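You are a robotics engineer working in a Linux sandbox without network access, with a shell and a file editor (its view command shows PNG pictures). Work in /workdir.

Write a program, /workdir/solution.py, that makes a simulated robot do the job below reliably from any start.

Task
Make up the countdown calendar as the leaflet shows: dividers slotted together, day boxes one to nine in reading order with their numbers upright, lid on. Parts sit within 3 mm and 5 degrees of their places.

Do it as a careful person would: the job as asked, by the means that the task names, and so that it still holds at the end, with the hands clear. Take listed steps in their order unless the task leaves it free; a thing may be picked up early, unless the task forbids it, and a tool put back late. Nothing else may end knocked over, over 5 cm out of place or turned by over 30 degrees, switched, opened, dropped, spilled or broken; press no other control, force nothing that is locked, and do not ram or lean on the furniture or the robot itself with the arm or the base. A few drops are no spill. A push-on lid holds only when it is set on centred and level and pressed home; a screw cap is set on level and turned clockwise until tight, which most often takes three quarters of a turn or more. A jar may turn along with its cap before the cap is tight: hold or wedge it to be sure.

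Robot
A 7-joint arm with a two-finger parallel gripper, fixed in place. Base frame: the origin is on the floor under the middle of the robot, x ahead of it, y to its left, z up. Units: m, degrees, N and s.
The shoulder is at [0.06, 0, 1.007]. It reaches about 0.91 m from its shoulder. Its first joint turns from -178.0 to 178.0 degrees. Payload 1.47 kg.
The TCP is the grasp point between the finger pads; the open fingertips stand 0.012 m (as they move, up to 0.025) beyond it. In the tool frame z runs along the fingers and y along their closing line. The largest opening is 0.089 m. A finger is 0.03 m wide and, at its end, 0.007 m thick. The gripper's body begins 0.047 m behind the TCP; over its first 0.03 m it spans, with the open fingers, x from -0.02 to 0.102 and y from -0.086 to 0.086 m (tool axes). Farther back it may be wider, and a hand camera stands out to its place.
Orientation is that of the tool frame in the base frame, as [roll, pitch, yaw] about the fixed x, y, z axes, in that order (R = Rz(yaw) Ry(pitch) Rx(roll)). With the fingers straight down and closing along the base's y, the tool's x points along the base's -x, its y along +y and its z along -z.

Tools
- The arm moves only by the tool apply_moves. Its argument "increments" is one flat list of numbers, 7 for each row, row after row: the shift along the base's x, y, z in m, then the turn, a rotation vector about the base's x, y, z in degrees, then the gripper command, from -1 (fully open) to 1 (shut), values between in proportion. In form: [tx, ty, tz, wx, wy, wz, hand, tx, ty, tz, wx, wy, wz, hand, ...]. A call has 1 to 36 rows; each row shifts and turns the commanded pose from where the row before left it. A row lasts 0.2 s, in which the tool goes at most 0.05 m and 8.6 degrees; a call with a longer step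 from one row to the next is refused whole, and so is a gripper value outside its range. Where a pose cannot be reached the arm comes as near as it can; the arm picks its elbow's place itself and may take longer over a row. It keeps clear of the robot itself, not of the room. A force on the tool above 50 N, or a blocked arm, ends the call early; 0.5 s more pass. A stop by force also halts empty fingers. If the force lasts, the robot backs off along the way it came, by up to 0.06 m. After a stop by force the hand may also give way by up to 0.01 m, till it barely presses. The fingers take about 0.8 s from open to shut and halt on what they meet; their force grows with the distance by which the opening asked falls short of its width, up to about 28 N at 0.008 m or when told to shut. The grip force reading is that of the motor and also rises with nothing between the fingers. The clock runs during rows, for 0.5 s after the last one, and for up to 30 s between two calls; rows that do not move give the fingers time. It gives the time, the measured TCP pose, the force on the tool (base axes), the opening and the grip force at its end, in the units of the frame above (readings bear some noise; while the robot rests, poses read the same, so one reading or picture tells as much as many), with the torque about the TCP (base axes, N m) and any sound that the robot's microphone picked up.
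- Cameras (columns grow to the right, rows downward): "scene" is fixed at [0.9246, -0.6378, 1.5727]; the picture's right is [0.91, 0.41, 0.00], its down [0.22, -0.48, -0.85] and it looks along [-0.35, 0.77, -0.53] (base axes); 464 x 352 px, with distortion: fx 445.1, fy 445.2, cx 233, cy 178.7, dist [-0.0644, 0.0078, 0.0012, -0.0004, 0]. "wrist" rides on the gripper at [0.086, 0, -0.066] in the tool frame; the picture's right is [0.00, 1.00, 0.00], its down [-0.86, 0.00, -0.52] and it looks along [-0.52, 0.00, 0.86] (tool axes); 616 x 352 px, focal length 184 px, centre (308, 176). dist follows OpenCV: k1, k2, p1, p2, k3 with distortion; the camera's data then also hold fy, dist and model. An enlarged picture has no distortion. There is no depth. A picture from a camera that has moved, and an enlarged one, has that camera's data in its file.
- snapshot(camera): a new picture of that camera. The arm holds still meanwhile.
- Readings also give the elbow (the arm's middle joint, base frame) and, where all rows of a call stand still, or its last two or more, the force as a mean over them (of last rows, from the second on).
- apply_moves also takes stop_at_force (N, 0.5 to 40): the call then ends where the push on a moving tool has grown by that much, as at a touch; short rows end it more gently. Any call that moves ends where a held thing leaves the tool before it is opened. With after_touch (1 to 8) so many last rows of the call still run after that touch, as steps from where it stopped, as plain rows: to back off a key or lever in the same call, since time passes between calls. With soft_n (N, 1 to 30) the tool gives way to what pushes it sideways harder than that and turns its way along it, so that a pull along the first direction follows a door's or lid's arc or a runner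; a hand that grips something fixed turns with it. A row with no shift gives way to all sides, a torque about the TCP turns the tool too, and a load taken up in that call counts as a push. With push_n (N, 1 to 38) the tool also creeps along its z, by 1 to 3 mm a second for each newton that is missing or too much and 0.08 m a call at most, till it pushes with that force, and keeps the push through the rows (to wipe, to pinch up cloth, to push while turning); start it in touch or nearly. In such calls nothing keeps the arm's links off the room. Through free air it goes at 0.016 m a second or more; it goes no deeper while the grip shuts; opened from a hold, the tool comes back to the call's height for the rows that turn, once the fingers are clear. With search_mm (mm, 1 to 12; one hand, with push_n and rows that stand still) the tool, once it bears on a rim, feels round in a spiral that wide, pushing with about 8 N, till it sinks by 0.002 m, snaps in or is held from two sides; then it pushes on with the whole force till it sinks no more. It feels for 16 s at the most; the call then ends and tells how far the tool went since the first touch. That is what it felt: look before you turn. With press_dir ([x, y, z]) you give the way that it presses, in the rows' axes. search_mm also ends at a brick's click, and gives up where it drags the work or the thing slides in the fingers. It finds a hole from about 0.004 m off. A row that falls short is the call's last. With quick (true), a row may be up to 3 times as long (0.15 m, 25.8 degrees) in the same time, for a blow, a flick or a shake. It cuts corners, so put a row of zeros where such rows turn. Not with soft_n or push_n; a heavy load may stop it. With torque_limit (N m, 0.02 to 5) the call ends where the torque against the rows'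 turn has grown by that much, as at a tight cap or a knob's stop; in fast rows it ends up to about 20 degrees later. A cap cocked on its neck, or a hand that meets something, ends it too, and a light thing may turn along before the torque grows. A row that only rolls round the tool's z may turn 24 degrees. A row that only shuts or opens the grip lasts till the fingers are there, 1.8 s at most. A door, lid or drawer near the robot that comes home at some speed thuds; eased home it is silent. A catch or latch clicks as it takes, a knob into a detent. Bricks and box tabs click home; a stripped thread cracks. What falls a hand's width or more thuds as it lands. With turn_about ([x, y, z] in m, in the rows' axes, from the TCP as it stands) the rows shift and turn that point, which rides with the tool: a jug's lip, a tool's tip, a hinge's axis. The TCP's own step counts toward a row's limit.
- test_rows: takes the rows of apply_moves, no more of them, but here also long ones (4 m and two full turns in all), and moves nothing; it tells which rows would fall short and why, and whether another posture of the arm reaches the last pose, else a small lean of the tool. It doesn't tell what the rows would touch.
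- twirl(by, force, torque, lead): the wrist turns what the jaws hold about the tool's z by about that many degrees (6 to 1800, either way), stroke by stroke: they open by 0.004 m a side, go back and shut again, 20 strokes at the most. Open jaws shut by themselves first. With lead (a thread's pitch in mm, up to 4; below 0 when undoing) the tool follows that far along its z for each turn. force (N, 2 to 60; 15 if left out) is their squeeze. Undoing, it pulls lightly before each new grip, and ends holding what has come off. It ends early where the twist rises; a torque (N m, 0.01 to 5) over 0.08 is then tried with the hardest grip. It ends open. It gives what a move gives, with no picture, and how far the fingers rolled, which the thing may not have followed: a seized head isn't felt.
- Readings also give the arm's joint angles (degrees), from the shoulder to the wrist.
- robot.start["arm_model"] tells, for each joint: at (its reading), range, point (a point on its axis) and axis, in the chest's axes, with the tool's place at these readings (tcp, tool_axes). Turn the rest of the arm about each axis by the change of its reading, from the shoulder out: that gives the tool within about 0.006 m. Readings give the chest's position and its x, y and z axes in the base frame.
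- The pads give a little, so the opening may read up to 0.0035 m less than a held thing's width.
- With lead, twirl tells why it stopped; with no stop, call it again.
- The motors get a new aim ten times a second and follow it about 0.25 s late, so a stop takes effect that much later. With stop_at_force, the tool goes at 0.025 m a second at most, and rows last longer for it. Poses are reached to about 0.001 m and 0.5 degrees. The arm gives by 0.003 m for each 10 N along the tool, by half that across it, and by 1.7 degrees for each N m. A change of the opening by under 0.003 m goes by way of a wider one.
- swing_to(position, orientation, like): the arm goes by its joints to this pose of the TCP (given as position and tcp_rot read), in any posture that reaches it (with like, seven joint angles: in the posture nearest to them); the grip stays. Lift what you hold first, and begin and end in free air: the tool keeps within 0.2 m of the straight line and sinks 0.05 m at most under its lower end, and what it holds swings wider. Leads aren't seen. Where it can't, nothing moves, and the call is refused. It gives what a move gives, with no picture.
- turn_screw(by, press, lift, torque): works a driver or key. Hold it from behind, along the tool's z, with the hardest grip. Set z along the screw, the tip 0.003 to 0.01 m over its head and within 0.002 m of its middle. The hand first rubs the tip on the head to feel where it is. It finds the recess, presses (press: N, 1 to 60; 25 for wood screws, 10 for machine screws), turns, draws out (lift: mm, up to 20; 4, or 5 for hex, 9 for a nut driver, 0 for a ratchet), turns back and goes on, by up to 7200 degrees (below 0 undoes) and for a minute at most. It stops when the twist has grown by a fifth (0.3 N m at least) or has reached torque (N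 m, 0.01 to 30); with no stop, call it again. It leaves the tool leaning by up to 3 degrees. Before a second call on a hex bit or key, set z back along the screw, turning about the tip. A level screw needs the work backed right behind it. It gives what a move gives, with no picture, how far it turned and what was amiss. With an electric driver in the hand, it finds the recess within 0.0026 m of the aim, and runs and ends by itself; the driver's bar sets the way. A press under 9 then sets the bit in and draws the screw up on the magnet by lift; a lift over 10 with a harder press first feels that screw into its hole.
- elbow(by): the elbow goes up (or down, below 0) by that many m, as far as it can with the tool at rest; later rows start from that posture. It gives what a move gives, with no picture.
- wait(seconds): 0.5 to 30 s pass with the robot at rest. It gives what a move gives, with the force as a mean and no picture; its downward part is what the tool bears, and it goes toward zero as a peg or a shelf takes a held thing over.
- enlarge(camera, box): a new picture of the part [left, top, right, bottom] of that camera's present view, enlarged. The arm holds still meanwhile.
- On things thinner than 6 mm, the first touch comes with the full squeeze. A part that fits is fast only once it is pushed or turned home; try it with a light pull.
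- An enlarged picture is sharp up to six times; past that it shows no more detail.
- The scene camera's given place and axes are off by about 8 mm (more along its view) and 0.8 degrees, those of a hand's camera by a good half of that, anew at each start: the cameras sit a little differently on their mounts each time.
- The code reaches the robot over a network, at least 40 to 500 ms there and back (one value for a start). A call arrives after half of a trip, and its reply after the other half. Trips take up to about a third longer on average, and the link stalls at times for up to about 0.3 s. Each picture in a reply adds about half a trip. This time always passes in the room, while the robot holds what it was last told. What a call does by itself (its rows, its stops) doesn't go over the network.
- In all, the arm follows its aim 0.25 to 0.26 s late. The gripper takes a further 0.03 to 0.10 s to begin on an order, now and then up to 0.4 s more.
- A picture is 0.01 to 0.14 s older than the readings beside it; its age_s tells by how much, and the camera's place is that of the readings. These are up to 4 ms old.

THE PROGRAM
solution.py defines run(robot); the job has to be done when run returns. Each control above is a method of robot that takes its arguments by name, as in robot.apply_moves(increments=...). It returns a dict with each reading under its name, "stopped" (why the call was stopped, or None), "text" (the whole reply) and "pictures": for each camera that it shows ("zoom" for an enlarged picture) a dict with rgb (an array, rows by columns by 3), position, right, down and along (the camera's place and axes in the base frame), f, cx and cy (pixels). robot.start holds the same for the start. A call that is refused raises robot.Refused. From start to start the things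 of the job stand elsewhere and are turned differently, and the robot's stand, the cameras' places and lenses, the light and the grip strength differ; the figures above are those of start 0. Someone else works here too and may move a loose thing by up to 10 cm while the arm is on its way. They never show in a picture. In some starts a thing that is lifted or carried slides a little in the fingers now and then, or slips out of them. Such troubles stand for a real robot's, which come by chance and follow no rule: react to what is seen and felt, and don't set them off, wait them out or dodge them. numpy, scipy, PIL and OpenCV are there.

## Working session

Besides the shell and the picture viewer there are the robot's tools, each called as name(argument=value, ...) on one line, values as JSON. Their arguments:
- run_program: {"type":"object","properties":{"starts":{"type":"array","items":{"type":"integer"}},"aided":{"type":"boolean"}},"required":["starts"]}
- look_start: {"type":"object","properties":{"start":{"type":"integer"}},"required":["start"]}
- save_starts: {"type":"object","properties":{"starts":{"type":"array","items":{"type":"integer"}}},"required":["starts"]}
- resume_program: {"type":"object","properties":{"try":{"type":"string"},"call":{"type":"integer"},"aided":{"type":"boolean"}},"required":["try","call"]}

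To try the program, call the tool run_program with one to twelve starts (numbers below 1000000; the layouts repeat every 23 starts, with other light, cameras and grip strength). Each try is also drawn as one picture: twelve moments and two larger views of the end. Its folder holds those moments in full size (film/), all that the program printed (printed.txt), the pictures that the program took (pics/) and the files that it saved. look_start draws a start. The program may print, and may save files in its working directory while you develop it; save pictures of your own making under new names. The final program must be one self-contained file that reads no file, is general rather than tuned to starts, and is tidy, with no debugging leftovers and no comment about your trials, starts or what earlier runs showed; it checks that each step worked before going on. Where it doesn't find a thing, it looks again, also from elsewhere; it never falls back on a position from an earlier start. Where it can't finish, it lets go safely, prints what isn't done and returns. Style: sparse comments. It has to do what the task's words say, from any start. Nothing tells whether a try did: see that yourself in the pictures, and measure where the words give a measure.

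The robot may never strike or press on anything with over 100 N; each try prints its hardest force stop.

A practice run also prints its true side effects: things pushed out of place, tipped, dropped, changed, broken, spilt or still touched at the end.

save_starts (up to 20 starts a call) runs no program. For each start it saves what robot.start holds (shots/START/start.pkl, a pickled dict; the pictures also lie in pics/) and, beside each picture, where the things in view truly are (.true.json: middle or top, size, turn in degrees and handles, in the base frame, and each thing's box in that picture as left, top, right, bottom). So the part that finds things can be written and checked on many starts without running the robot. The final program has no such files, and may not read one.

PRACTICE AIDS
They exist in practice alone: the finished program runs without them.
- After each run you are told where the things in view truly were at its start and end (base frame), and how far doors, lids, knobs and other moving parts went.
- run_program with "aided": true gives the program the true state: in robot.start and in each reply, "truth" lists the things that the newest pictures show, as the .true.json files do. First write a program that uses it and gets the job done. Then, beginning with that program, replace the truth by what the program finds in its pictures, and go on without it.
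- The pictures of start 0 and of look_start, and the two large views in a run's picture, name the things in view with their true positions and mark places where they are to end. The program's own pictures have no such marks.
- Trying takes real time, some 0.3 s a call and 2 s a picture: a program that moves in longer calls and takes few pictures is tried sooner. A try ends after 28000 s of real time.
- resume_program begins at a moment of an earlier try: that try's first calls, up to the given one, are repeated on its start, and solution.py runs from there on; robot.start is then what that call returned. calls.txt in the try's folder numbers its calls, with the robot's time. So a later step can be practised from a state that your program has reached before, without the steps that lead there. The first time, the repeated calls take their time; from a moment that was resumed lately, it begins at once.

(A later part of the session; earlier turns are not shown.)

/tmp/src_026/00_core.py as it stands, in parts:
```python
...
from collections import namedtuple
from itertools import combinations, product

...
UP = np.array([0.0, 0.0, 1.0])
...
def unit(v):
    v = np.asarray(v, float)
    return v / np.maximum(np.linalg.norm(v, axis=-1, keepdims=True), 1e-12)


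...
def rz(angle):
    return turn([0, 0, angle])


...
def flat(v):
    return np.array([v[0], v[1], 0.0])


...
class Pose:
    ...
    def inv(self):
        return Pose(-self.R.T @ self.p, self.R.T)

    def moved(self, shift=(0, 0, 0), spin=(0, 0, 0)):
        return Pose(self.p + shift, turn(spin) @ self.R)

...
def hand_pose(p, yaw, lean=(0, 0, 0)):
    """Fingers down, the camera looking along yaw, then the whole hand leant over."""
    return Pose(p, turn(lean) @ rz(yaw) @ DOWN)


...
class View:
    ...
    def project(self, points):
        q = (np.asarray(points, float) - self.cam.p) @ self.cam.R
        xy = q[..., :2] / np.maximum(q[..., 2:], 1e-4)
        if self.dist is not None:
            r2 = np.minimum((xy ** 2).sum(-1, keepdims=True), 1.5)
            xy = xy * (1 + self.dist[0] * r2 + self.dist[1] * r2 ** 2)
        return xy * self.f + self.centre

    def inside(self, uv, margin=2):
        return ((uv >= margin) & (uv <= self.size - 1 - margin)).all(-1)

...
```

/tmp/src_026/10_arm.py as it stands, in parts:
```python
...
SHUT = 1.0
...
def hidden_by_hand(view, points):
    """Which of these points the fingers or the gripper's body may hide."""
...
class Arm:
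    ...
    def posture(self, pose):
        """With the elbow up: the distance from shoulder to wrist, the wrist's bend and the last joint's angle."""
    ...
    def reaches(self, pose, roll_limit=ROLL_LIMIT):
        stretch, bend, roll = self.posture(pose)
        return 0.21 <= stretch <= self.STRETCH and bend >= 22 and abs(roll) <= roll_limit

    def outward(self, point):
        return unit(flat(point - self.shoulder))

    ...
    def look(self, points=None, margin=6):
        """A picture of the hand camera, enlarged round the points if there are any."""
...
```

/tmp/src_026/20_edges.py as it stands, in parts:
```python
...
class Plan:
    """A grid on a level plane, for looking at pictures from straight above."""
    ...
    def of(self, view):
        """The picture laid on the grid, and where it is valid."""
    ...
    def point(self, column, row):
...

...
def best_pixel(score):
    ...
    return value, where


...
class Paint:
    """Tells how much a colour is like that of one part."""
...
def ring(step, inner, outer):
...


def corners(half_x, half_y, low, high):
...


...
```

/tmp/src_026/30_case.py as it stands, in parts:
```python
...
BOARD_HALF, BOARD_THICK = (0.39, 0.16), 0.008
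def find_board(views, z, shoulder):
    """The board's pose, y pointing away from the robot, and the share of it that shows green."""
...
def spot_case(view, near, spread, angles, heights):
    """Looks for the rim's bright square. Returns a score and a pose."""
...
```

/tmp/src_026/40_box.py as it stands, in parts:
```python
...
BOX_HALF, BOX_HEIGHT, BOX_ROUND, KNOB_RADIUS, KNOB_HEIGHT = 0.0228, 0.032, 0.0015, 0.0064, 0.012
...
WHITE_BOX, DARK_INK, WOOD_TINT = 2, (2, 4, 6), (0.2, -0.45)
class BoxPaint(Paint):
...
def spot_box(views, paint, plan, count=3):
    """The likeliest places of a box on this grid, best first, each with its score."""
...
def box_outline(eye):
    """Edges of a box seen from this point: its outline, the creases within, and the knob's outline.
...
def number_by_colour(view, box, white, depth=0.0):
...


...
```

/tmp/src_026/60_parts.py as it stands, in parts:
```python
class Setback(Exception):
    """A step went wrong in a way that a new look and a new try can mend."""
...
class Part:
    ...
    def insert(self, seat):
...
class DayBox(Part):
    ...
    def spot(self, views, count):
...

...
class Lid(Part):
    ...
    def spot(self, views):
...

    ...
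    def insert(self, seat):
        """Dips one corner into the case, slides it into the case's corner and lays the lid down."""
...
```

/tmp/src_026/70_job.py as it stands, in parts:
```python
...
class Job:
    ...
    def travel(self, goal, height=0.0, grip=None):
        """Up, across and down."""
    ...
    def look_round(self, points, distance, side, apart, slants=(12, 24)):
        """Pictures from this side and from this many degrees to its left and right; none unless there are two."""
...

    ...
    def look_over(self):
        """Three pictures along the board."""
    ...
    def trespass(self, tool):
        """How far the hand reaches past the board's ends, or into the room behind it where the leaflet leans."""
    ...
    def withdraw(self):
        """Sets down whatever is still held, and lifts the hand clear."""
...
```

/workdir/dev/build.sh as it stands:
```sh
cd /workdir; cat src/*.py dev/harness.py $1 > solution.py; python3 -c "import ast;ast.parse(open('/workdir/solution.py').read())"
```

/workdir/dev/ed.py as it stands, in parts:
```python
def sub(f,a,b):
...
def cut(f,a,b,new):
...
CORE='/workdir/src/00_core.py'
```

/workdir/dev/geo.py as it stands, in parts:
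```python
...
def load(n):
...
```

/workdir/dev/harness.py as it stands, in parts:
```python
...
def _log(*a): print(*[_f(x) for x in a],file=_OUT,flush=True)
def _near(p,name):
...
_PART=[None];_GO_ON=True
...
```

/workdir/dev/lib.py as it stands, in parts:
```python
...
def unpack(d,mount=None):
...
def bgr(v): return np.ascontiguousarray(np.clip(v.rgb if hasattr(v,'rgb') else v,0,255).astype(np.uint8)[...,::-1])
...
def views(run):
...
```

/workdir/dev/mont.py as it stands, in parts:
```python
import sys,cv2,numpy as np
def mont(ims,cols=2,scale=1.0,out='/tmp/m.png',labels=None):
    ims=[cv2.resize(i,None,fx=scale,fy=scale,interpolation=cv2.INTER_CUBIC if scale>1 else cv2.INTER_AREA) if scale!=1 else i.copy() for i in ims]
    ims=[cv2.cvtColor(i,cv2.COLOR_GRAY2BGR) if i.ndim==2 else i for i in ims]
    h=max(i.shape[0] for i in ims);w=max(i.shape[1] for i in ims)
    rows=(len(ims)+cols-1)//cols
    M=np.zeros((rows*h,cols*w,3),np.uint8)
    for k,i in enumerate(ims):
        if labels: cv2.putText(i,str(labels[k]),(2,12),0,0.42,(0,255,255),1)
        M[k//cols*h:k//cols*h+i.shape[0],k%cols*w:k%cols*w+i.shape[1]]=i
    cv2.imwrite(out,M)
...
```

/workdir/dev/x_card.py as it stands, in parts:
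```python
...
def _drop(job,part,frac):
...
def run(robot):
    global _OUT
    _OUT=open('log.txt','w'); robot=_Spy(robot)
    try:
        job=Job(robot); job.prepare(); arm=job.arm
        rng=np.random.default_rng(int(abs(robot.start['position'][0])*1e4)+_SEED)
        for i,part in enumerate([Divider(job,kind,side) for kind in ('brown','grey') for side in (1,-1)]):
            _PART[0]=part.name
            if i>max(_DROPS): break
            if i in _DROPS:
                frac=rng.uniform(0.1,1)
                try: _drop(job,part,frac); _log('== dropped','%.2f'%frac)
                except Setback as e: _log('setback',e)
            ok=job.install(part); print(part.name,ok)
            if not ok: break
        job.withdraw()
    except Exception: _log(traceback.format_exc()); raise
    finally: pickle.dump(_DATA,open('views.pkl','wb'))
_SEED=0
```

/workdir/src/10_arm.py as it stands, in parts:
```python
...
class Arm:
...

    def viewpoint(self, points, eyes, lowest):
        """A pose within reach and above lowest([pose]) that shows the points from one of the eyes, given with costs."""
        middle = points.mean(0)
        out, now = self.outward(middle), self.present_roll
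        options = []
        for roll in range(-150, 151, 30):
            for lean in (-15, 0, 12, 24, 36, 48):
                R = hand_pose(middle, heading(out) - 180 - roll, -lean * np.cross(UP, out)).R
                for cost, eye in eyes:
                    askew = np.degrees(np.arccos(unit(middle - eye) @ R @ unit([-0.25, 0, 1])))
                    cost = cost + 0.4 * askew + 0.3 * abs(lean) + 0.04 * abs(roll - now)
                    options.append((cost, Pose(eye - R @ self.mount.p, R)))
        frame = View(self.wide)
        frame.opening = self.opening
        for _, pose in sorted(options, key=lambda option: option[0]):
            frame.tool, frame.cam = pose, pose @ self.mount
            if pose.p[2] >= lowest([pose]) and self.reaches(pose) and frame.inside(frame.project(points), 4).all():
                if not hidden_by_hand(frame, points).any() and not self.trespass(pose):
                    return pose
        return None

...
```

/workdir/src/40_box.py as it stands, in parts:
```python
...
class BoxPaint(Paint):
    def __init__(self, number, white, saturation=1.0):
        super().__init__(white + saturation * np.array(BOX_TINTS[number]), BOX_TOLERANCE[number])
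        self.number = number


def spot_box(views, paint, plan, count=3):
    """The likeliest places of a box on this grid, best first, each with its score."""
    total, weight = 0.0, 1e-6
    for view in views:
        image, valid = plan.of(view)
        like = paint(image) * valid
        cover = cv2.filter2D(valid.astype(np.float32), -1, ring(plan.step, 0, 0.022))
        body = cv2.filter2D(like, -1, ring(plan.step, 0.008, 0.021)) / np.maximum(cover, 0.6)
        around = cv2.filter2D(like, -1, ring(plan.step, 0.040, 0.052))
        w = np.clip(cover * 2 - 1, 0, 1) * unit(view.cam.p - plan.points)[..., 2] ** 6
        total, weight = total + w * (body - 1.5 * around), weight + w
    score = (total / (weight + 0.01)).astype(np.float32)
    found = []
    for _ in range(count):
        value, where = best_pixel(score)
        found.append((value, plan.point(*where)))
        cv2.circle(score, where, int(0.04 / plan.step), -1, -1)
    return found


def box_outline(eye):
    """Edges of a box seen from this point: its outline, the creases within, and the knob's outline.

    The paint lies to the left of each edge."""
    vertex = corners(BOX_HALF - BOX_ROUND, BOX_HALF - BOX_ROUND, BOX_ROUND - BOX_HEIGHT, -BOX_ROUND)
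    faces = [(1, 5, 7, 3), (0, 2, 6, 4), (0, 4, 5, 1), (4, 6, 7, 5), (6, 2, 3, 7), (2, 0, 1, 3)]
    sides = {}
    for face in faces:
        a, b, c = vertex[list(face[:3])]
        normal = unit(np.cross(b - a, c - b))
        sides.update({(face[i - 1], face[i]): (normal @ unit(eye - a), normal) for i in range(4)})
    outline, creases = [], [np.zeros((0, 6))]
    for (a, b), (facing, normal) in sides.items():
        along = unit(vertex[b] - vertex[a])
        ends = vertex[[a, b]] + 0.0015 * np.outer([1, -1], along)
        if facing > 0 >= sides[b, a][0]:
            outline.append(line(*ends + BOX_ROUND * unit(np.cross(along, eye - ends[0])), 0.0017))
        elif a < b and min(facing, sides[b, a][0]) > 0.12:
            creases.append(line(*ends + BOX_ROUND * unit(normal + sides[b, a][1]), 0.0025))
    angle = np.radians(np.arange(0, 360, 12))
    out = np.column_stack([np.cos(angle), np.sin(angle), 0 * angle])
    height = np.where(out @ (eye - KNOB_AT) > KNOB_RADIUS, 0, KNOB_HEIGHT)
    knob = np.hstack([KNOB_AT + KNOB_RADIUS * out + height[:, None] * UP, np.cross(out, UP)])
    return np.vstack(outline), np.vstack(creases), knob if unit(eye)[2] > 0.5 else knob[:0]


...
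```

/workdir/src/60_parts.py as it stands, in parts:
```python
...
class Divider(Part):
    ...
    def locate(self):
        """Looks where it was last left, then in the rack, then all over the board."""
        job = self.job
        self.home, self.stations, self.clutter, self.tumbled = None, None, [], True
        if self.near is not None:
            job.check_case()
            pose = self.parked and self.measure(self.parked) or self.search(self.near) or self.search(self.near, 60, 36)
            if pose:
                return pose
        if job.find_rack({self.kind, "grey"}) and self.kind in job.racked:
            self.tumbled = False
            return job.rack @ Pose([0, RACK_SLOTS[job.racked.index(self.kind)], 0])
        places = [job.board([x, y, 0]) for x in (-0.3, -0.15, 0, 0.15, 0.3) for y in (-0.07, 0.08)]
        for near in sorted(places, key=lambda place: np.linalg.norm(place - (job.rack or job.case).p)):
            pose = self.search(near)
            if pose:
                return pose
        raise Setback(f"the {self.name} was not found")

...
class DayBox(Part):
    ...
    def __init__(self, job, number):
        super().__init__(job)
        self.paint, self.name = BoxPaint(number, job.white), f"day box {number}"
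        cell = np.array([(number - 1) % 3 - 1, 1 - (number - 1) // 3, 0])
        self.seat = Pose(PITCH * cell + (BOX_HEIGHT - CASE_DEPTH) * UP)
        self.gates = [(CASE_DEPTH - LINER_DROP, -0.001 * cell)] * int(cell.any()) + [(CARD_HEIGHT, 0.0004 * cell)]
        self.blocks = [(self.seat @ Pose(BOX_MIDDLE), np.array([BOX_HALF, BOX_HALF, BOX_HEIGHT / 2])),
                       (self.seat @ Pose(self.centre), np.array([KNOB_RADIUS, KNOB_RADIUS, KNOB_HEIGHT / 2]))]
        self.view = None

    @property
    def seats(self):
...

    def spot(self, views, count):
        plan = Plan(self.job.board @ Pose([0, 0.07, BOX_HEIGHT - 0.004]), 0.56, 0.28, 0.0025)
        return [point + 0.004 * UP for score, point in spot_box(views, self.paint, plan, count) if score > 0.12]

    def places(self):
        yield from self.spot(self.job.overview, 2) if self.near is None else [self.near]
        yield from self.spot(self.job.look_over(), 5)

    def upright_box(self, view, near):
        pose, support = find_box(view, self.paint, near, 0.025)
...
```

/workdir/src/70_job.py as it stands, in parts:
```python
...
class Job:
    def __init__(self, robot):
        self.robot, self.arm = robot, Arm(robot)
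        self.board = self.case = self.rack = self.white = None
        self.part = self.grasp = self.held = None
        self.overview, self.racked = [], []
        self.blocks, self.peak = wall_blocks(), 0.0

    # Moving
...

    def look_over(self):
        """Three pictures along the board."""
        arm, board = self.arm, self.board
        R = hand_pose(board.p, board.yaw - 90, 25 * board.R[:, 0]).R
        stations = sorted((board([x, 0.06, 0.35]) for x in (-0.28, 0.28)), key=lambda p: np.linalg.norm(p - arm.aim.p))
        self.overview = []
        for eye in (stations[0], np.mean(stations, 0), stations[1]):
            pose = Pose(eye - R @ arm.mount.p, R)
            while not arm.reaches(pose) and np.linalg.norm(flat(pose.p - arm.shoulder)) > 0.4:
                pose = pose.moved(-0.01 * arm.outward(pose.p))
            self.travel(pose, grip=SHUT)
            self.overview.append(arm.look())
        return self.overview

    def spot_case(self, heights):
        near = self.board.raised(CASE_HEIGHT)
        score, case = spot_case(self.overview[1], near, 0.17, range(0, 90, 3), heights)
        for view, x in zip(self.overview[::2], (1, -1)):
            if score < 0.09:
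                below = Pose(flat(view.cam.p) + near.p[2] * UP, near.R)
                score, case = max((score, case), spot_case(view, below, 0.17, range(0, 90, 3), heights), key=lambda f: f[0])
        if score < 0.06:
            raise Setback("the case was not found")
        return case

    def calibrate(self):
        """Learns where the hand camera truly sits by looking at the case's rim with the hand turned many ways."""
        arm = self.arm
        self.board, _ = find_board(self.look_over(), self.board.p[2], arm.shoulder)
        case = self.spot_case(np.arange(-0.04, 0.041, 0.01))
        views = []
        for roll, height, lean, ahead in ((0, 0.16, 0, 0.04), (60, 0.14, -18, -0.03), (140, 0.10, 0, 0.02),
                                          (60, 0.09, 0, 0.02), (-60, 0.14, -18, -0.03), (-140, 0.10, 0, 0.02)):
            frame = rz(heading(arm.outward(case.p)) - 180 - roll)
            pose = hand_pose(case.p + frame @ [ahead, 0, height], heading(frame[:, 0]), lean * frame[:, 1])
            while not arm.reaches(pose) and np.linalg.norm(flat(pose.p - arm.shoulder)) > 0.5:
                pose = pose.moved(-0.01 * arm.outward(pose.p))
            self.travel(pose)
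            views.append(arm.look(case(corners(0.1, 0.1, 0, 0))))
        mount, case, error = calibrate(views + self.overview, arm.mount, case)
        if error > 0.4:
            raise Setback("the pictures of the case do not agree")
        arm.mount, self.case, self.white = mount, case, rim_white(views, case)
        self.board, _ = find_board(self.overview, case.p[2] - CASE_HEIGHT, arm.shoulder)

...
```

```bash
cd /workdir && cat > dev/mk_over.py <<'E'
from lib import *
S=[]
for f in sorted(glob.glob('/workdir/runs/*/views.pkl')):
    D=pickle.load(open(f,'rb'))
    if len(D)<11 or not D[0].get('truth') or 'look_over' not in D[0]['tag']: continue
    k=next((i for i,d in enumerate(D) if d['info'].get('white') is not None),None)
    if k is None: continue
    info=D[k]['info']; M=Pose(*D[k]['tool']).inv()@Pose(*D[k]['cam'])
    V=[unpack(d,M) for d in D[:3]]; white=info['white']; board=Pose(*info['board'])
    B={}
    for d in D[:3]:
        for t in d['truth']:
            if t['name']=='day box': B[tuple(np.round(t['centre'],2))]=t
    N={}
    for t in B.values():
        pose=Pose(np.array(t['centre'])+.0098*UP,rz(t['yaw']))
        vs=[v for v in V if v.inside(v.project(pose.p),15) and not hidden_by_hand(v,pose(corners(.02,.02,0,0))).any()]
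        if vs: N.setdefault(number_by_colour(min(vs,key=lambda v:np.linalg.norm(v.cam.p-pose.p)),pose,white),[]).append(pose.p)
    S.append((f.split('/')[-2],[dict(d,cam=(v.cam.p,v.cam.R),rgb=None) for d,v in zip(D[:3],V)],white,(board.p,board.R),N,info['case']))
    if sorted(N)!=list(range(1,10)) or any(len(v)>1 for v in N.values()): print(S[-1][0],{k:len(v) for k,v in N.items()})
pickle.dump(S,open('/workdir/dev/over.pkl','wb')); print(len(S))
E
cat > dev/t_spot.py <<'E'
from lib import *
S=pickle.load(open('/workdir/dev/over.pkl','rb')); seen=set(); nums=[int(x) for x in sys.argv[1].split(',')]
R={n:[] for n in nums}
for name,D,white,board,N,case in S:
    s=name.split('start')[1]
    if s in seen: continue
    seen.add(s); V=[unpack(d) for d in D]; board=Pose(*board)
    plan=Plan(board@Pose([0,0.07,BOX_HEIGHT-0.004]),0.56,0.28,0.0025)
    for n in nums:
        if n not in N: continue
        F=spot_box(V,BoxPaint(n,white),plan,8)
        hit=[i for i,(sc,p) in enumerate(F) if min(np.linalg.norm((p-q)[:2]) for q in N[n])<0.022]
        i=hit[0] if hit else 9
        R[n].append((F[i][0] if hit else 0,F[1 if i==0 else 0][0]))
        if i>0 or F[0][0]<0.3: print(name,n,'rank',i,np.array([f[0] for f in F[:5]]),board.inv()(N[n][0]))
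for n in nums: a=np.array(R[n]); print(n,'true',np.percentile(a[:,0],[0,10,50]),'false',np.percentile(a[:,1],[50,90,100]))
E
cd dev && python mk_over.py && python t_spot.py 1,2,3,4,5,6,7,8,9
```

```text
015_start12 {1: 1, 2: 1, 3: 1, 4: 1, 5: 1, 7: 1, 8: 1, 9: 1}
019_start13 {1: 1, 2: 1, 3: 1, 4: 1, 5: 1, 6: 1, 7: 1, 8: 1}
019_start5 {1: 1, 3: 1, 4: 1, 5: 1, 6: 1, 7: 1, 8: 1, 9: 1}
021_start27 {3: 1, 4: 1, 6: 1, 7: 1, 8: 1, 9: 1}
022_start20 {1: 1, 2: 2, 3: 1, 4: 1, 5: 1, 7: 1, 8: 1, 9: 1}
022_start27 {2: 1, 3: 1, 4: 1, 6: 1, 7: 1, 8: 1, 9: 1}
024_start0 {2: 1, 3: 1, 4: 1, 5: 1, 7: 1, 8: 1, 9: 1}
027_start55 {1: 1, 2: 1, 3: 1, 4: 1, 5: 1, 7: 1, 8: 1, 9: 1}
62
015_start16 2 rank 7 [0.65 0.59 0.46 0.45 0.45] [-0.32 -0.16  0.03]
015_start18 2 rank 1 [0.73 0.72 0.48 0.45 0.39] [-0.31 -0.14  0.03]
015_start22 8 rank 1 [0.66 0.19 0.14 0.02 0.01] [ 0.34 -0.1   0.03]
021_start14 3 rank 9 [0.77 0.05 0.04 0.04 0.04] [ 0.35 -0.12  0.03]
021_start20 2 rank 9 [0.75 0.67 0.64 0.49 0.43] [-0.28 -0.14  0.03]
021_start7 8 rank 1 [0.73 0.56 0.13 0.01 0.01] [-0.05 -0.15  0.03]
023_start2 2 rank 1 [0.78 0.68 0.61 0.45 0.42] [-0.06 -0.16  0.03]
023_start4 2 rank 9 [0.7  0.7  0.52 0.47 0.43] [-0.37 -0.17  0.03]
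023_start6 2 rank 9 [0.66 0.63 0.58 0.51 0.49] [-0.35 -0.16  0.03]
023_start6 4 rank 9 [0.61 0.26 0.12 0.01 0.01] [-0.16 -0.13  0.03]
023_start6 7 rank 9 [0.77 0.04 0.01 0.01 0.01] [-0.3  -0.08  0.03]
023_start9 2 rank 1 [0.76 0.7  0.53 0.46 0.46] [-0.25 -0.09  0.03]
023_start9 5 rank 1 [0.69 0.1  0.06 0.01 0.01] [ 0.38 -0.16  0.03]
024_start15 7 rank 1 [0.75 0.06 0.04 0.03 0.01] [-0.27 -0.09  0.03]
027_start46 5 rank 9 [0.85 0.32 0.07 0.03 0.02] [ 0.35 -0.11  0.03]
027_start47 3 rank 1 [0.8  0.08 0.08 0.06 0.05] [ 0.41 -0.11  0.03]
027_start48 2 rank 1 [0.78 0.71 0.67 0.51 0.5 ] [-0.06 -0.15  0.03]
027_start50 1 rank 9 [0.81 0.03 0.01 0.01 0.01] [ 0.31 -0.18  0.03]
027_start50 2 rank 9 [0.72 0.48 0.43 0.39 0.38] [-0.37 -0.17  0.03]
027_start52 2 rank 9 [0.65 0.64 0.61 0.6  0.55] [-0.35 -0.18  0.03]
027_start52 7 rank 1 [0.78 0.05 0.04 0.01 0.01] [-0.3  -0.09  0.03]
027_start55 2 rank 1 [0.77 0.75 0.61 0.48 0.41] [-0.26 -0.09  0.03]
027_start55 9 rank 9 [0.79 0.24 0.05 0.03 0.03] [-0.42 -0.09  0.03]
1 true [0.   0.65 0.74] false [0.08 0.21 0.81]
2 true [0.   0.   0.82] false [0.7  0.78 0.81]
3 true [0.   0.52 0.63] false [0.06 0.31 0.8 ]
4 true [0.   0.62 0.75] false [0.11 0.24 0.61]
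5 true [0.   0.61 0.73] false [0.11 0.26 0.85]
6 true [0.69 0.73 0.81] false [0.15 0.49 0.68]
7 true [0.   0.59 0.71] false [0.05 0.36 0.78]
8 true [0.19 0.38 0.68] false [0.15 0.31 0.73]
9 true [0.   0.72 0.78] false [0.08 0.23 0.79]
```

```bash
cd /workdir && cat > /tmp/a.py <<'E'
import sys; sys.path.insert(0,'/workdir/dev')
from lib import *
S=pickle.load(open('/workdir/dev/over.pkl','rb'))
ims=[];lab=[]
for want,n in (('015_start16',2),('021_start20',2),('023_start4',2),('023_start6',2),('027_start50',2),('027_start52',2),('027_start46',5),('027_start55',9)):
    name,D,white,board,N,case=[s for s in S if s[0]==want][0]
    V=[unpack(d) for d in D]; board=Pose(*board)
    plan=Plan(board@Pose([0,0.07,BOX_HEIGHT-0.004]),0.56,0.28,0.0025)
    F=spot_box(V,BoxPaint(n,white),plan,5)
    for v in V:
        im=bgr(v)
        for i,(sc,p) in enumerate(F):
            uv=v.project(p).astype(int); cv2.circle(im,tuple(int(x) for x in uv),8,(255,0,255),1); cv2.putText(im,str(i),(int(uv[0])+8,int(uv[1])),0,.5,(255,0,255),1)
        cv2.circle(im,tuple(int(x) for x in v.project(N[n][0])),3,(0,0,255),-1)
        ims.append(im); lab.append(name)
mont(ims[:12],3,0.85,labels=lab[:12]); import shutil; shutil.copy('/tmp/m.png','/tmp/m1.png')
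mont(ims[12:],3,0.85,labels=lab[12:])
E
python /tmp/a.py
```

```text
(no output)
```

View /tmp/m1.png

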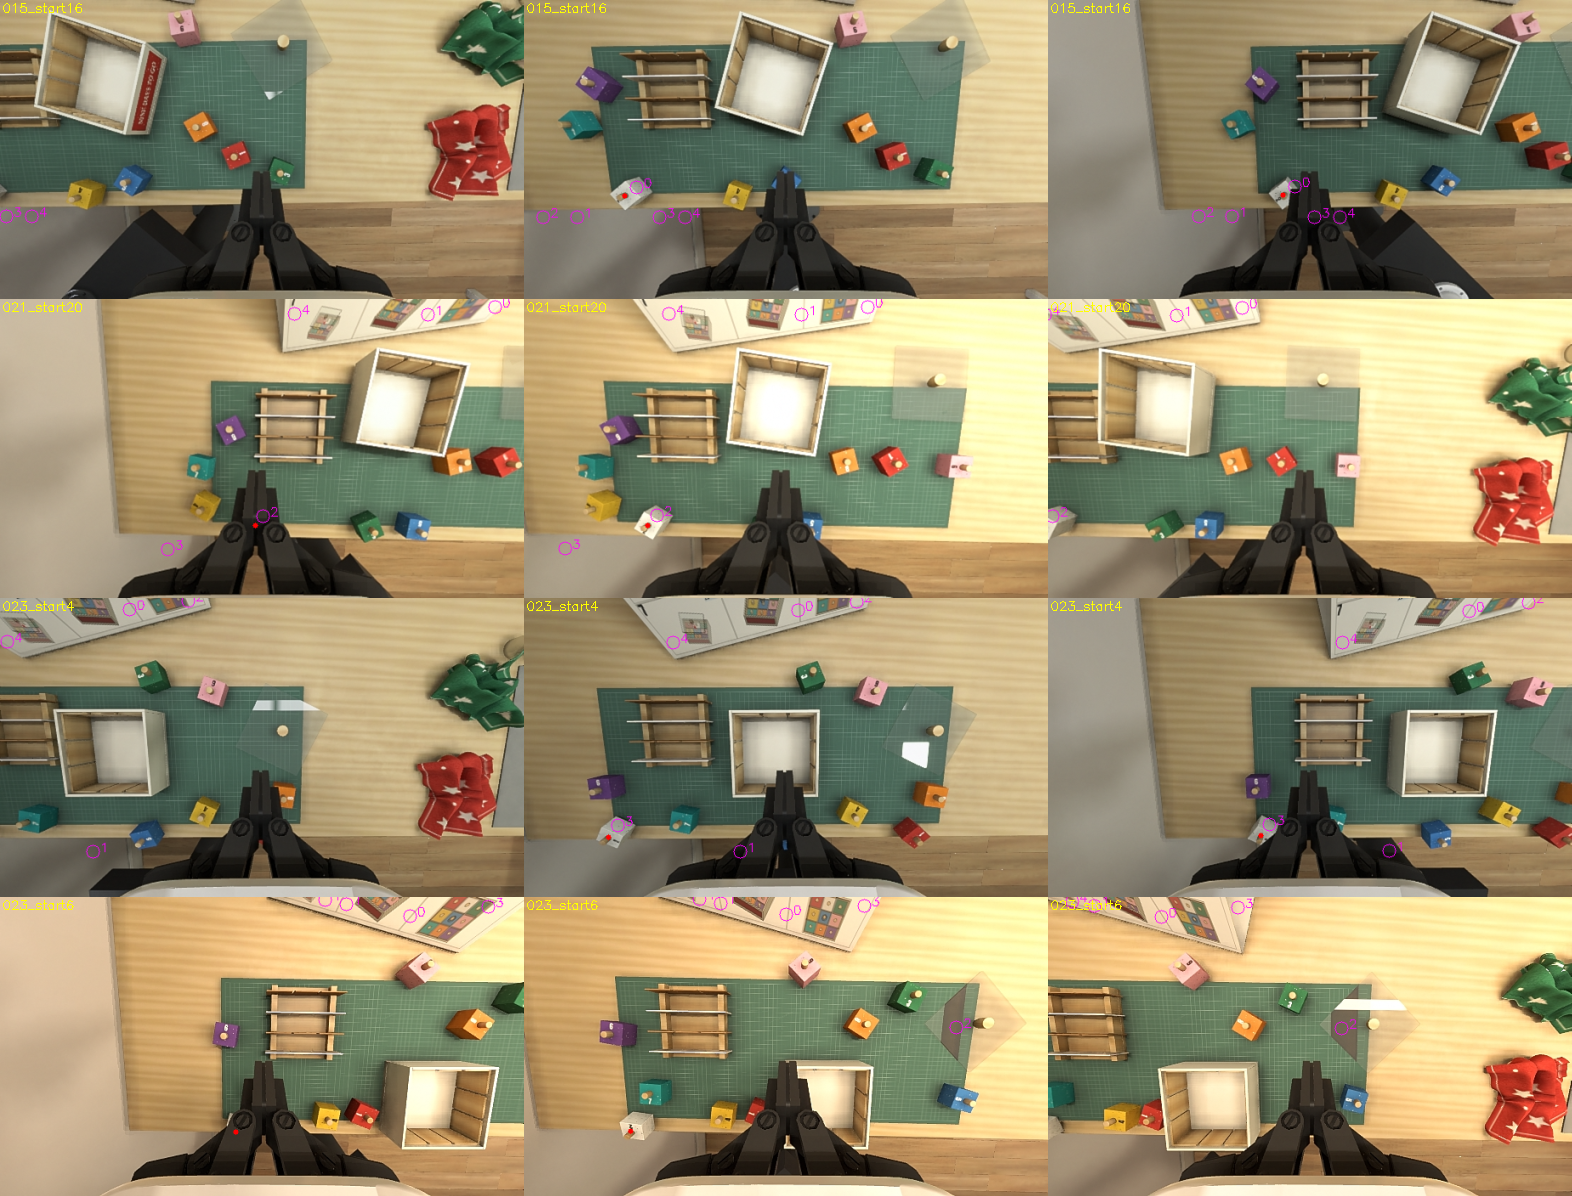

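View /tmp/m.png

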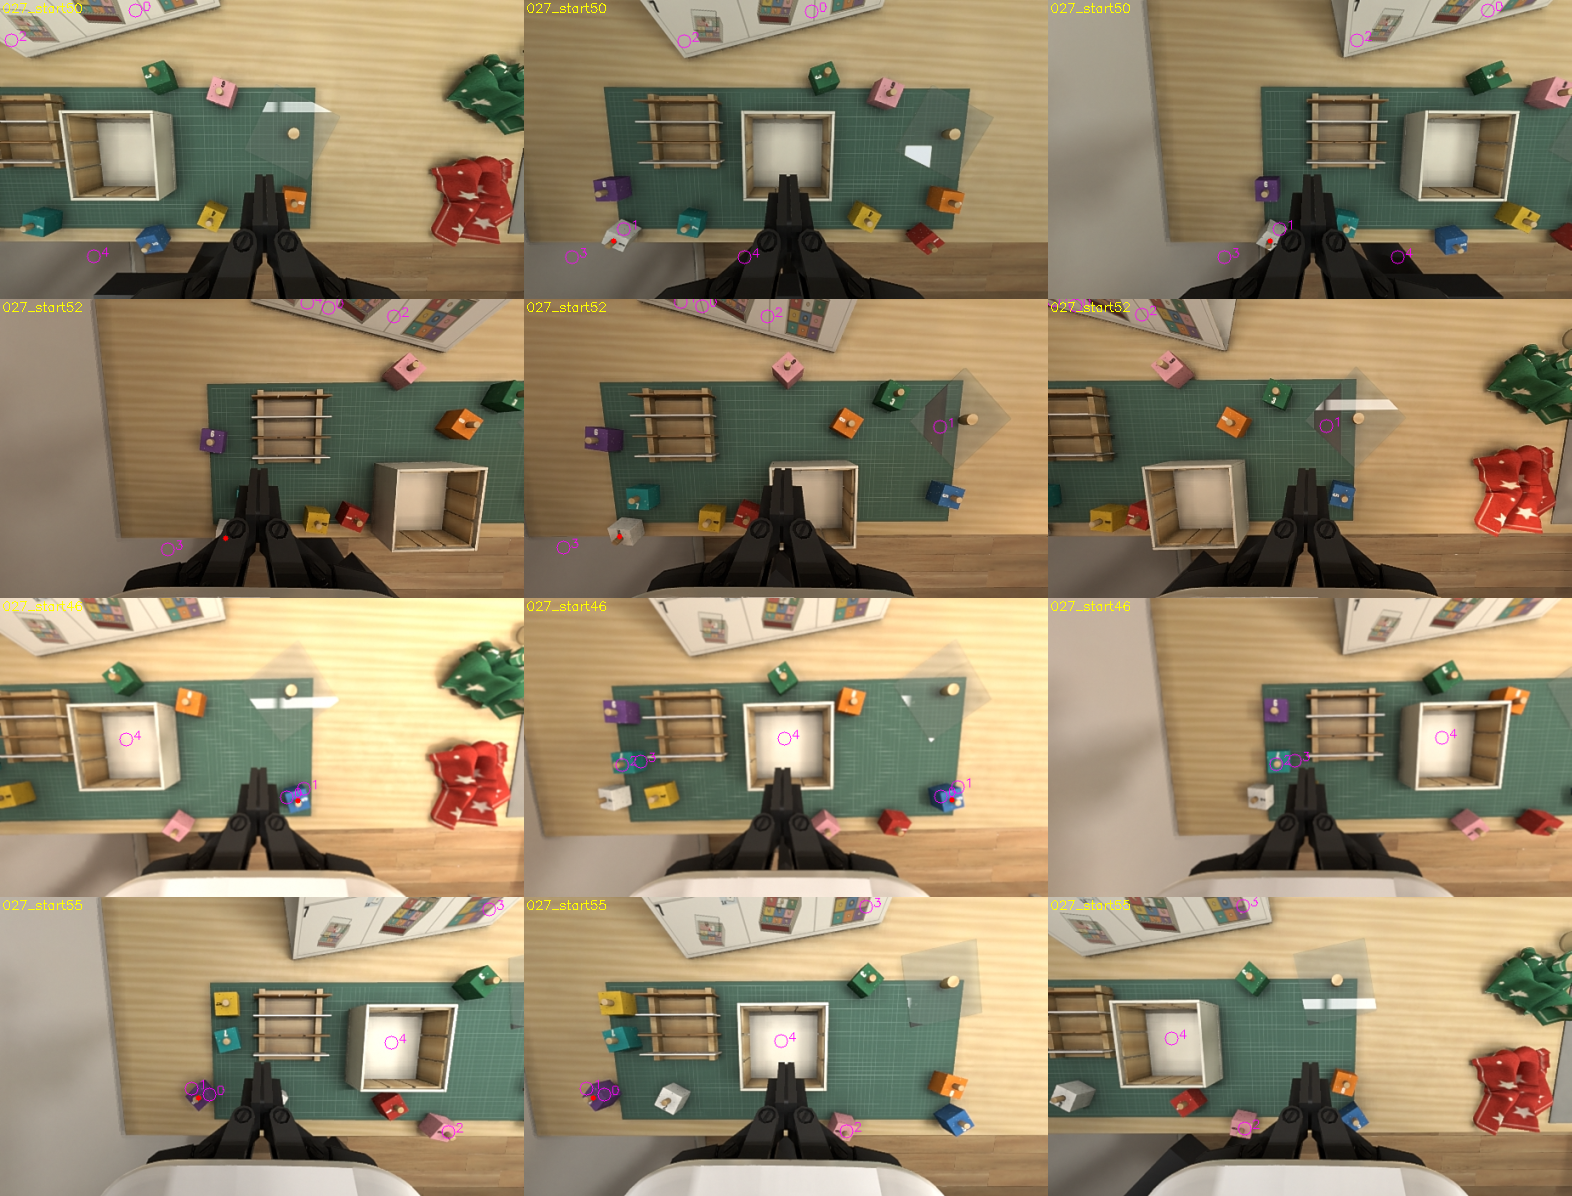

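```bash
cd /workdir && cat dev/ed.py && cat > /tmp/e.py <<'E'
import sys; sys.path.insert(0,'/workdir/dev')
from ed import *
sub(B,"""        self.number = number
""","""        self.number, self.wood = number, Paint(white + WOOD_TINT, 0.25)
""")
cut(B,'def spot_box(','def box_outline(','''def spot_box(views, paint, plan, count=3, doubt=0.0):
    """The likeliest places of a box on this grid, best first, each with its score."""
    def mean(values, inner, outer):
        return cv2.filter2D(values.astype(np.float32), -1, ring(plan.step, inner, outer))

    total, weight = 0.0, 1e-6
    for view in views:
        image, valid = plan.of(view)
        like, wood = paint(image) * valid, paint.wood(image) * valid
        cover = mean(valid, 0, 0.022)
        body = mean(like, 0.008, 0.021) / np.maximum(cover, 0.6)
        around = mean(like, 0.040, 0.052) / np.maximum(mean(valid, 0.040, 0.052), 0.3)
        knob = np.maximum(mean(wood, 0, 0.006) - mean(wood, 0.012, 0.021), 0)
        w = np.clip(cover * 2 - 1, 0, 1) * unit(view.cam.p - plan.points)[..., 2] ** 6
        total, weight = total + w * (body * (1 + knob) - 1.5 * around), weight + w
    score = (total / (weight + 0.01) - doubt).astype(np.float32)
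    found = []
    for _ in range(count):
        value, where = best_pixel(score)
        found.append((value, plan.point(*where)))
        cv2.circle(score, where, int(0.04 / plan.step), -1, -1)
    return found


''')
E
python /tmp/e.py; sed -i 's/<0.022\]/<0.032]/' dev/t_spot.py; cd dev;  python t_spot.py 1,2,3,4,5,6,7,8,9
```

```text
def sub(f,a,b):
    s=open(f).read()
    if s.count(a)!=1: print('!!! MISS',f,s.count(a),a[:70]); return
    open(f,'w').write(s.replace(a,b))
def cut(f,a,b,new):
    s=open(f).read()
    if a not in s or b not in s[s.index(a):]: print('!!! MISS',f,a[:50],b[:50]); return
    i=s.index(a); j=s.index(b,i); open(f,'w').write(s[:i]+new+s[j:])
A,E,K,B,C,L,D,P,J=['/workdir/src/%s.py'%n for n in '10_arm 20_edges 30_case 40_box 50_card 52_loose 55_lid 60_parts 70_job'.split()]
CORE='/workdir/src/00_core.py'
021_start20 2 rank 1 [0.67 0.63 0.55 0.54 0.43] [-0.28 -0.14  0.03]
021_start7 8 rank 1 [1.1  0.76 0.28 0.21 0.01] [-0.05 -0.15  0.03]
023_start4 2 rank 2 [0.7  0.58 0.47 0.46 0.45] [-0.37 -0.17  0.03]
023_start6 2 rank 5 [0.72 0.58 0.55 0.53 0.45] [-0.35 -0.16  0.03]
027_start50 2 rank 1 [0.59 0.48 0.42 0.37 0.37] [-0.37 -0.17  0.03]
027_start52 2 rank 7 [0.64 0.52 0.49 0.48 0.48] [-0.35 -0.18  0.03]
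1 true [0.68 0.78 0.92] false [0.11 0.33 0.46]
2 true [0.39 0.52 1.12] false [0.64 0.75 0.82]
3 true [0.35 0.76 0.95] false [0.09 0.28 0.46]
4 true [0.47 0.8  0.97] false [0.18 0.37 0.65]
5 true [0.59 0.67 0.76] false [0.11 0.29 0.55]
6 true [0.72 0.93 1.18] false [0.18 0.49 0.65]
7 true [0.62 0.69 0.78] false [0.09 0.26 0.45]
8 true [0.41 0.61 0.9 ] false [0.23 0.47 1.1 ]
9 true [0.79 0.83 1.05] false [0.17 0.31 0.61]
```

```bash
cd /workdir && cat > /tmp/e.py <<'E'
import sys; sys.path.insert(0,'/workdir/dev')
from ed import *
sub(B,"""        knob = np.maximum(mean(wood, 0, 0.006) - mean(wood, 0.012, 0.021), 0)
""","""        light = like * np.log(image.max(-1) + 10)
        inner, outer = (mean(light, *radii) / (mean(like, *radii) + 1e-5) for radii in ((0.008, 0.021), (0.040, 0.052)))
        around *= np.clip(1.3 - 3 * (inner - outer), 0.3, 1)
        knob = np.clip(2 * (mean(wood, 0, 0.007) - mean(wood, 0.014, 0.024)), 0, 0.6)
""")
sub(P,"""    def spot(self, views, count):
        plan = Plan(self.job.board @ Pose([0, 0.07, BOX_HEIGHT - 0.004]), 0.56, 0.28, 0.0025)
        return [point + 0.004 * UP for score, point in spot_box(views, self.paint, plan, count) if score > 0.12]
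""","""    def spot(self, views, count):
        \"\"\"Places far off the board, and those that were looked at in vain, come last.\"\"\"
        board = self.job.board
        plan = Plan(board @ Pose([0, 0.07, BOX_HEIGHT - 0.004]), 0.56, 0.28, 0.0025)
        doubt = 3 * np.clip(np.abs(board.inv()(plan.points)[..., :2]) - BOARD_HALF - 0.03, 0, 0.1).max(-1)
        for point in self.vain:
            doubt += 0.3 * (np.linalg.norm(plan.points - point, axis=-1) < 0.04)
        return [point + 0.004 * UP for score, point in spot_box(views, self.paint, plan, count, doubt) if score > 0]
""")
sub(P,"""        self.view = None

    @property""","""        self.view, self.vain = None, []

    @property""")
sub(P,"""            if pose:
                return pose
        raise Setback(f"{self.name} was not found")""","""            if pose:
                return pose
            self.vain.append(near)
        raise Setback(f"{self.name} was not found")""")
E
python /tmp/e.py; cd dev; sed -i 's/F=spot_box(V,BoxPaint(n,white),plan,8)/F=spot_box(V,BoxPaint(n,white),plan,8,3 * np.clip(np.abs(board.inv()(plan.points)[..., :2]) - BOARD_HALF - 0.03, 0, 0.1).max(-1))/' t_spot.py;  python t_spot.py 1,2,3,4,5,6,7,8,9
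```

```text
021_start7 8 rank 1 [1.11 0.92 0.38 0.25 0.01] [-0.05 -0.15  0.03]
023_start4 2 rank 1 [0.64 0.64 0.64 0.4  0.4 ] [-0.37 -0.17  0.03]
023_start6 2 rank 1 [0.86 0.62 0.59 0.36 0.36] [-0.35 -0.16  0.03]
027_start52 2 rank 1 [0.65 0.51 0.44 0.42 0.41] [-0.35 -0.18  0.03]
1 true [0.84 0.88 1.03] false [0.22 0.5  0.66]
2 true [0.51 0.68 1.33] false [0.55 0.74 0.86]
3 true [0.48 0.84 1.02] false [0.13 0.3  0.54]
4 true [0.55 0.91 1.1 ] false [0.19 0.39 0.65]
5 true [0.61 0.74 0.83] false [0.24 0.52 0.58]
6 true [0.86 1.15 1.35] false [0.14 0.55 0.7 ]
7 true [0.72 0.78 0.88] false [0.21 0.45 0.64]
8 true [0.46 0.64 0.98] false [0.25 0.44 1.11]
9 true [0.83 1.05 1.23] false [0.16 0.48 0.58]
```

```bash
cd /workdir && for r in 015 019 027; do echo $r; for d in runs/${r}_*; do echo "$(basename $d) picks $(grep -c '^ *pick P' $d/log.txt) slips: $(grep -h 'slipped' $d/printed.txt | sed 's/the //; s/ slipped.*//' | tr '\n' ';') slides $(python dev/stats.py $(basename $d) box | grep -c SLIDE)"; done; done; cat dev/x_drop.py | head -50; cat dev/t_lid.py
```

```text
015
015_start0 picks 13 slips:  slides 0
015_start1 picks 18 slips:  slides 0
015_start11 picks 16 slips: day box 5; slides 1
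015_start12 picks 14 slips:  slides 2
015_start16 picks 15 slips:  slides 0
015_start17 picks 14 slips: brown divider; slides 1
015_start18 picks 15 slips:  slides 1
015_start19 picks 15 slips:  slides 0
015_start21 picks 15 slips:  slides 0
015_start22 picks 15 slips:  slides 0
015_start5 picks 13 slips:  slides 0
015_start8 picks 17 slips:  slides 0
019
019_start10 picks 19 slips: day box 1;day box 2;day box 9; slides 2
019_start11 picks 13 slips: day box 2; slides 0
019_start12 picks 15 slips:  slides 2
019_start13 picks 16 slips:  slides 0
019_start18 picks 14 slips:  slides 0
019_start27 picks 13 slips: brown divider; slides 0
019_start5 picks 15 slips: grey divider; slides 0
019_start8 picks 16 slips: day box 2;day box 9; slides 1
027
027_start46 picks 14 slips:  slides 1
027_start47 picks 15 slips:  slides 0
027_start48 picks 14 slips:  slides 0
027_start49 picks 14 slips:  slides 0
027_start50 picks 17 slips: grey divider; slides 0
027_start51 picks 14 slips:  slides 0
027_start52 picks 12 slips:  slides 0
027_start53 picks 14 slips:  slides 0
027_start54 picks 15 slips:  slides 2
027_start55 picks 14 slips:  slides 0


def _drop(job,part,frac):
    arm=job.arm
    job.pick(part)
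    seat=job.seat_for(part,job.held)
    hover=(job.case@seat@job.held.inv()).raised(part.hover-seat.p[2]-part.shape[:,2].min())
    h=max(hover.p[2],job.clear_height)
    job.go(arm.aim.raised(h-arm.aim.p[2]),speed=0.02)
    path=arm.path_to(hover.raised(h-hover.p[2]),0.03,6.0)
    k=int(round(frac*(len(path)-1))); path=path[:k+4]+[path[:k+4][-1]]*3
    rows=[[*step(a,b),1.0 if i<k else grip_for(0.008)] for i,(a,b) in enumerate(pairs(path))]
    arm.take(job.robot.apply_moves(increments=np.ravel(rows[-36:]).tolist())); arm.aim=arm.pose; arm.grip=grip_for(0.008)
    below=flat((arm.pose@job.held).p)+job.board.p[2]*UP
    job.held=None
    return below


def run(robot):
    global _OUT
    _OUT=open('log.txt','w'); robot=_Spy(robot)
    try:
        job=Job(robot); job.prepare(); arm=job.arm
        rng=np.random.default_rng(int(abs(robot.start['position'][0])*1e4))
        order=['brown','grey'][::rng.choice([1,-1])]
        for kind in order:
          for side in (1,):
            part=Divider(job,kind,side); _PART[0]=part.name
            try:
                frac=rng.uniform(0,1)
                below=_drop(job,part,frac)
                for a in (0,120,240): job.look_at(below+0.03*UP+corners(0.115,0.115,0,0),0.22,rz(a)@arm.outward(below))
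                _log('== dropped',kind,'%.2f'%frac,'V%d'%(len(_DATA)-3),'below',below,[(job.case.inv()(t['centre']),t['tilt']) for t in _TRUTH[0] if t['name']=='divider' and (abs(t['centre'][2]-0.771)>0.0015 or t['tilt']>3)])
            except Setback as e: _log('setback',e)
    except Exception: _log(traceback.format_exc()); raise
    finally: pickle.dump(_DATA,open('views.pkl','wb'))
import sys;sys.path.insert(0,'dev')
from lib import *
for run in sorted(glob.glob('runs/015_*'))+sorted(glob.glob('runs/01[0-4]_*')):
    if not os.path.exists(run+'/views.pkl'): continue
    try: V=[v for v in views(run) if v.info and v.info['part']=='lid']
    except Exception as e: continue
    for a,b in zip(V,V[1:]):
        if a.tag!='pick/locate' or b.tag!='pick/confirm': continue
        t=[t for t in a.truth if 'lid' in t['name']]
        if not t: print(run,'no lid'); continue
        t=t[0]; c=np.array(t['centre'])-0.0095*UP; w=a.info['white']
        near=c+[0.008,-0.006,0]; near[2]=a.info['board'][0][2]+LID_THICK if c[2]<0.77 else a.info['case'][0][2]
        sc,p=spot_lid(a,Pose(near),0.03,0.03,w)
        p1,k1,e1=fit_lid([a],p,w); p2,k2,e2=fit_lid([b,a],p1,w)
        print(run[5:],'z%.0f t%d sc%.2f'%(c[2]*1e3,t['tilt'],sc),(p1.p-c)*1e3,'%.1f k%.2f e%.2f'%(wrap(p1.yaw-t['yaw'],90),k1,e1),(p2.p-c)*1e3,'%.1f k%.2f e%.2f'%(wrap(p2.yaw-t['yaw'],90),k2,e2))
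```

```bash
cd /workdir && cat > /tmp/e.py <<'E'
import sys; sys.path.insert(0,'/workdir/dev')
from ed import *
sub(A,"""    def viewpoint(self""","""    def nearest_reached(self, pose):
        shifts = sorted(np.arange(-0.25, 0.1, 0.01), key=abs)
        return next(filter(self.reaches, (pose.moved(shift * self.outward(pose.p)) for shift in shifts)), pose)

    def viewpoint(self""")
cut(J,'    def look_over(self):','    def spot_case(self','''    def look_over(self):
        """Three pictures along the board, each time from somewhere else."""
        arm, board = self.arm, self.board
        R = hand_pose(board.p, board.yaw - 90, 25 * board.R[:, 0]).R
        middle = next(self.lookouts)
        eyes = sorted((board(middle) + x * board.R[:, 0] for x in (-0.28, 0.28)), key=lambda p: np.linalg.norm(p - arm.aim.p))
        self.overview = []
        for eye in (eyes[0], board(middle), eyes[1]):
            self.travel(arm.nearest_reached(Pose(eye - R @ arm.mount.p, R)), grip=SHUT)
            self.overview.append(arm.look())
        return self.overview

''')
sub(J,"""            while not arm.reaches(pose) and np.linalg.norm(flat(pose.p - arm.shoulder)) > 0.5:
                pose = pose.moved(-0.01 * arm.outward(pose.p))
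            self.travel(pose)
""","""            self.travel(arm.nearest_reached(pose))
""")
sub(J,"""        self.overview, self.racked = [], []
""","""        self.overview, self.racked = [], []
        self.lookouts = cycle([(0, 0.06, 0.35), (0.06, 0.02, 0.35), (-0.06, -0.01, 0.35)])
""")
sub(CORE,"combinations, product","combinations, cycle, product")
E
python /tmp/e.py; cat > /tmp/a.py <<'E'
import sys; sys.path.insert(0,'/workdir/dev')
from lib import *
class R: pass
for s in range(23):
    r=R(); r.start=pickle.load(open(f'/workdir/shots/{s}/start.pkl','rb'))
    j=Job(r); j.find_board(); j.board.p[2]=0.748; arm=j.arm; board=j.board
    Rr = hand_pose(board.p, board.yaw - 90, 25 * board.R[:, 0]).R
    out=[]
    for k in range(3):
        m=next(j.lookouts)
        for x in (-.28,0,.28):
            p=Pose(board(m)+x*board.R[:,0]-Rr@arm.mount.p,Rr); q=arm.nearest_reached(p)
            st,bend,roll=arm.posture(q)
            out.append('%s%d/%d/%d'%('' if arm.reaches(q) else 'X',round((q.p-p.p)@arm.outward(p.p)*100),st*100,roll)+('T' if j.trespass(q)>0 else ''))
    print(s,' '.join(out))
E
python /tmp/a.py
```

```text
0 0/53/43 0/43/8 0/48/-34 0/47/41 0/40/-2 0/48/-44 0/52/54 0/38/20 0/40/-31
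1 0/58/47 0/45/19 0/46/-25 0/51/47 0/41/10 0/45/-35 0/57/56 0/41/32 0/39/-19
2 0/50/47 0/40/8 0/45/-37 0/44/45 0/36/-2 0/45/-47 0/49/58 0/35/22 0/37/-34
3 0/54/59 0/38/31 0/36/-23 0/47/60 0/33/22 0/35/-37 0/55/68 0/35/46 0/29/-14
4 0/46/54 0/34/12 0/39/-42 0/39/52 0/30/0 0/40/-53 0/46/66 0/30/27 0/32/-38
5 0/37/38 0/34/-18 0/47/-58 0/32/30 0/32/-33 0/49/-65 0/36/53 0/27/-6 0/39/-59
6 0/51/49 0/40/13 0/44/-35 0/45/48 0/36/2 0/43/-45 0/50/60 0/35/27 0/36/-30
7 0/51/50 0/40/14 0/43/-34 0/45/49 0/36/3 0/43/-45 0/51/60 0/35/28 0/35/-29
8 0/54/58 0/39/30 0/37/-23 0/48/59 0/34/21 0/36/-36 0/55/67 0/36/45 0/30/-14
9 0/45/48 0/36/3 0/43/-45 0/39/45 0/33/-9 0/44/-55 0/44/60 0/31/17 0/35/-42
10 0/51/56 0/37/22 0/39/-32 0/44/56 0/32/11 0/38/-44 0/51/66 0/34/37 0/31/-25
11 0/50/47 0/40/8 0/45/-37 0/44/44 0/36/-2 0/45/-47 0/49/58 0/35/22 0/37/-34
12 0/56/49 0/43/20 0/44/-26 0/50/49 0/39/11 0/43/-37 0/56/59 0/39/33 0/37/-20
13 0/47/43 0/39/0 0/47/-43 0/41/39 0/36/-12 0/48/-52 0/46/55 0/33/12 0/39/-42
14 0/37/33 0/36/-23 0/50/-58 0/32/24 0/35/-36 0/52/-64 0/35/48 0/29/-12 0/42/-60
15 0/45/50 0/35/4 0/42/-45 0/39/46 0/32/-8 0/43/-55 0/44/62 0/30/19 0/34/-42
16 0/46/54 0/34/11 0/40/-41 0/40/52 0/31/0 0/40/-52 0/46/65 0/30/27 0/32/-37
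17 0/35/16 0/39/-38 0/56/-61 0/31/4 0/39/-50 0/59/-66 0/31/32 0/31/-32 0/48/-66
18 0/59/55 0/43/33 0/40/-16 0/52/57 0/38/26 0/38/-28 0/59/63 0/40/46 0/33/-5
19 0/54/45 0/44/12 0/48/-31 0/48/44 0/40/2 0/47/-41 0/53/55 0/39/25 0/40/-27
20 0/50/48 0/39/10 0/44/-37 0/44/46 0/35/-1 0/44/-47 0/49/59 0/35/24 0/36/-33
21 0/49/59 0/35/25 0/36/-33 0/43/59 0/30/13 0/36/-46 0/50/69 0/32/41 0/29/-25
22 0/49/44 0/40/4 0/47/-39 0/43/41 0/37/-7 0/47/-49 0/48/55 0/35/17 0/39/-37
```

```bash
cd /workdir && cat > /tmp/e.py <<'E'
import sys; sys.path.insert(0,'/workdir/dev')
from ed import *
X='/workdir/dev/x_card.py'
sub(X,"""    k=int(round(frac*(len(path)-1)));""","""    k=int(round(frac*(len(path)-1))) if frac>0 else max(int(np.argmin([abs(np.linalg.norm(flat(p.p-job.case.p))+frac) for p in path]))-2,0)
    _log('drop at row',k,'of',len(path));""")
sub(X,"""        job.withdraw()
""","""        job.withdraw()
        part=Lid(job); _PART[0]='lid'
        _drop(job,part,-rng.uniform(0.10,0.14)); job.peak=job.board.p[2]+0.13
        vs=job.look_round(flat(part.near)+(job.board.p[2]+0.05)*UP+corners(0.13,0.13,0,0),0.24,arm.outward(part.near),120)
        t=_near(part.near,'lid'); _log('== lid',part.near,'V%d'%(len(_DATA)-len(vs)),len(vs),t)
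        c=np.array(t['centre'])
        vs=job.look_round(c+corners(0.035,0.035,0,0.02),0.18,arm.outward(c),120,(18,30)); _log('V%d'%(len(_DATA)-len(vs)),len(vs))
        job.withdraw()
""")
sub(X,"_SEED=0","_SEED=1")
E
python /tmp/e.py; sh dev/build.sh dev/x_card.py
```

```text
(no output)
```

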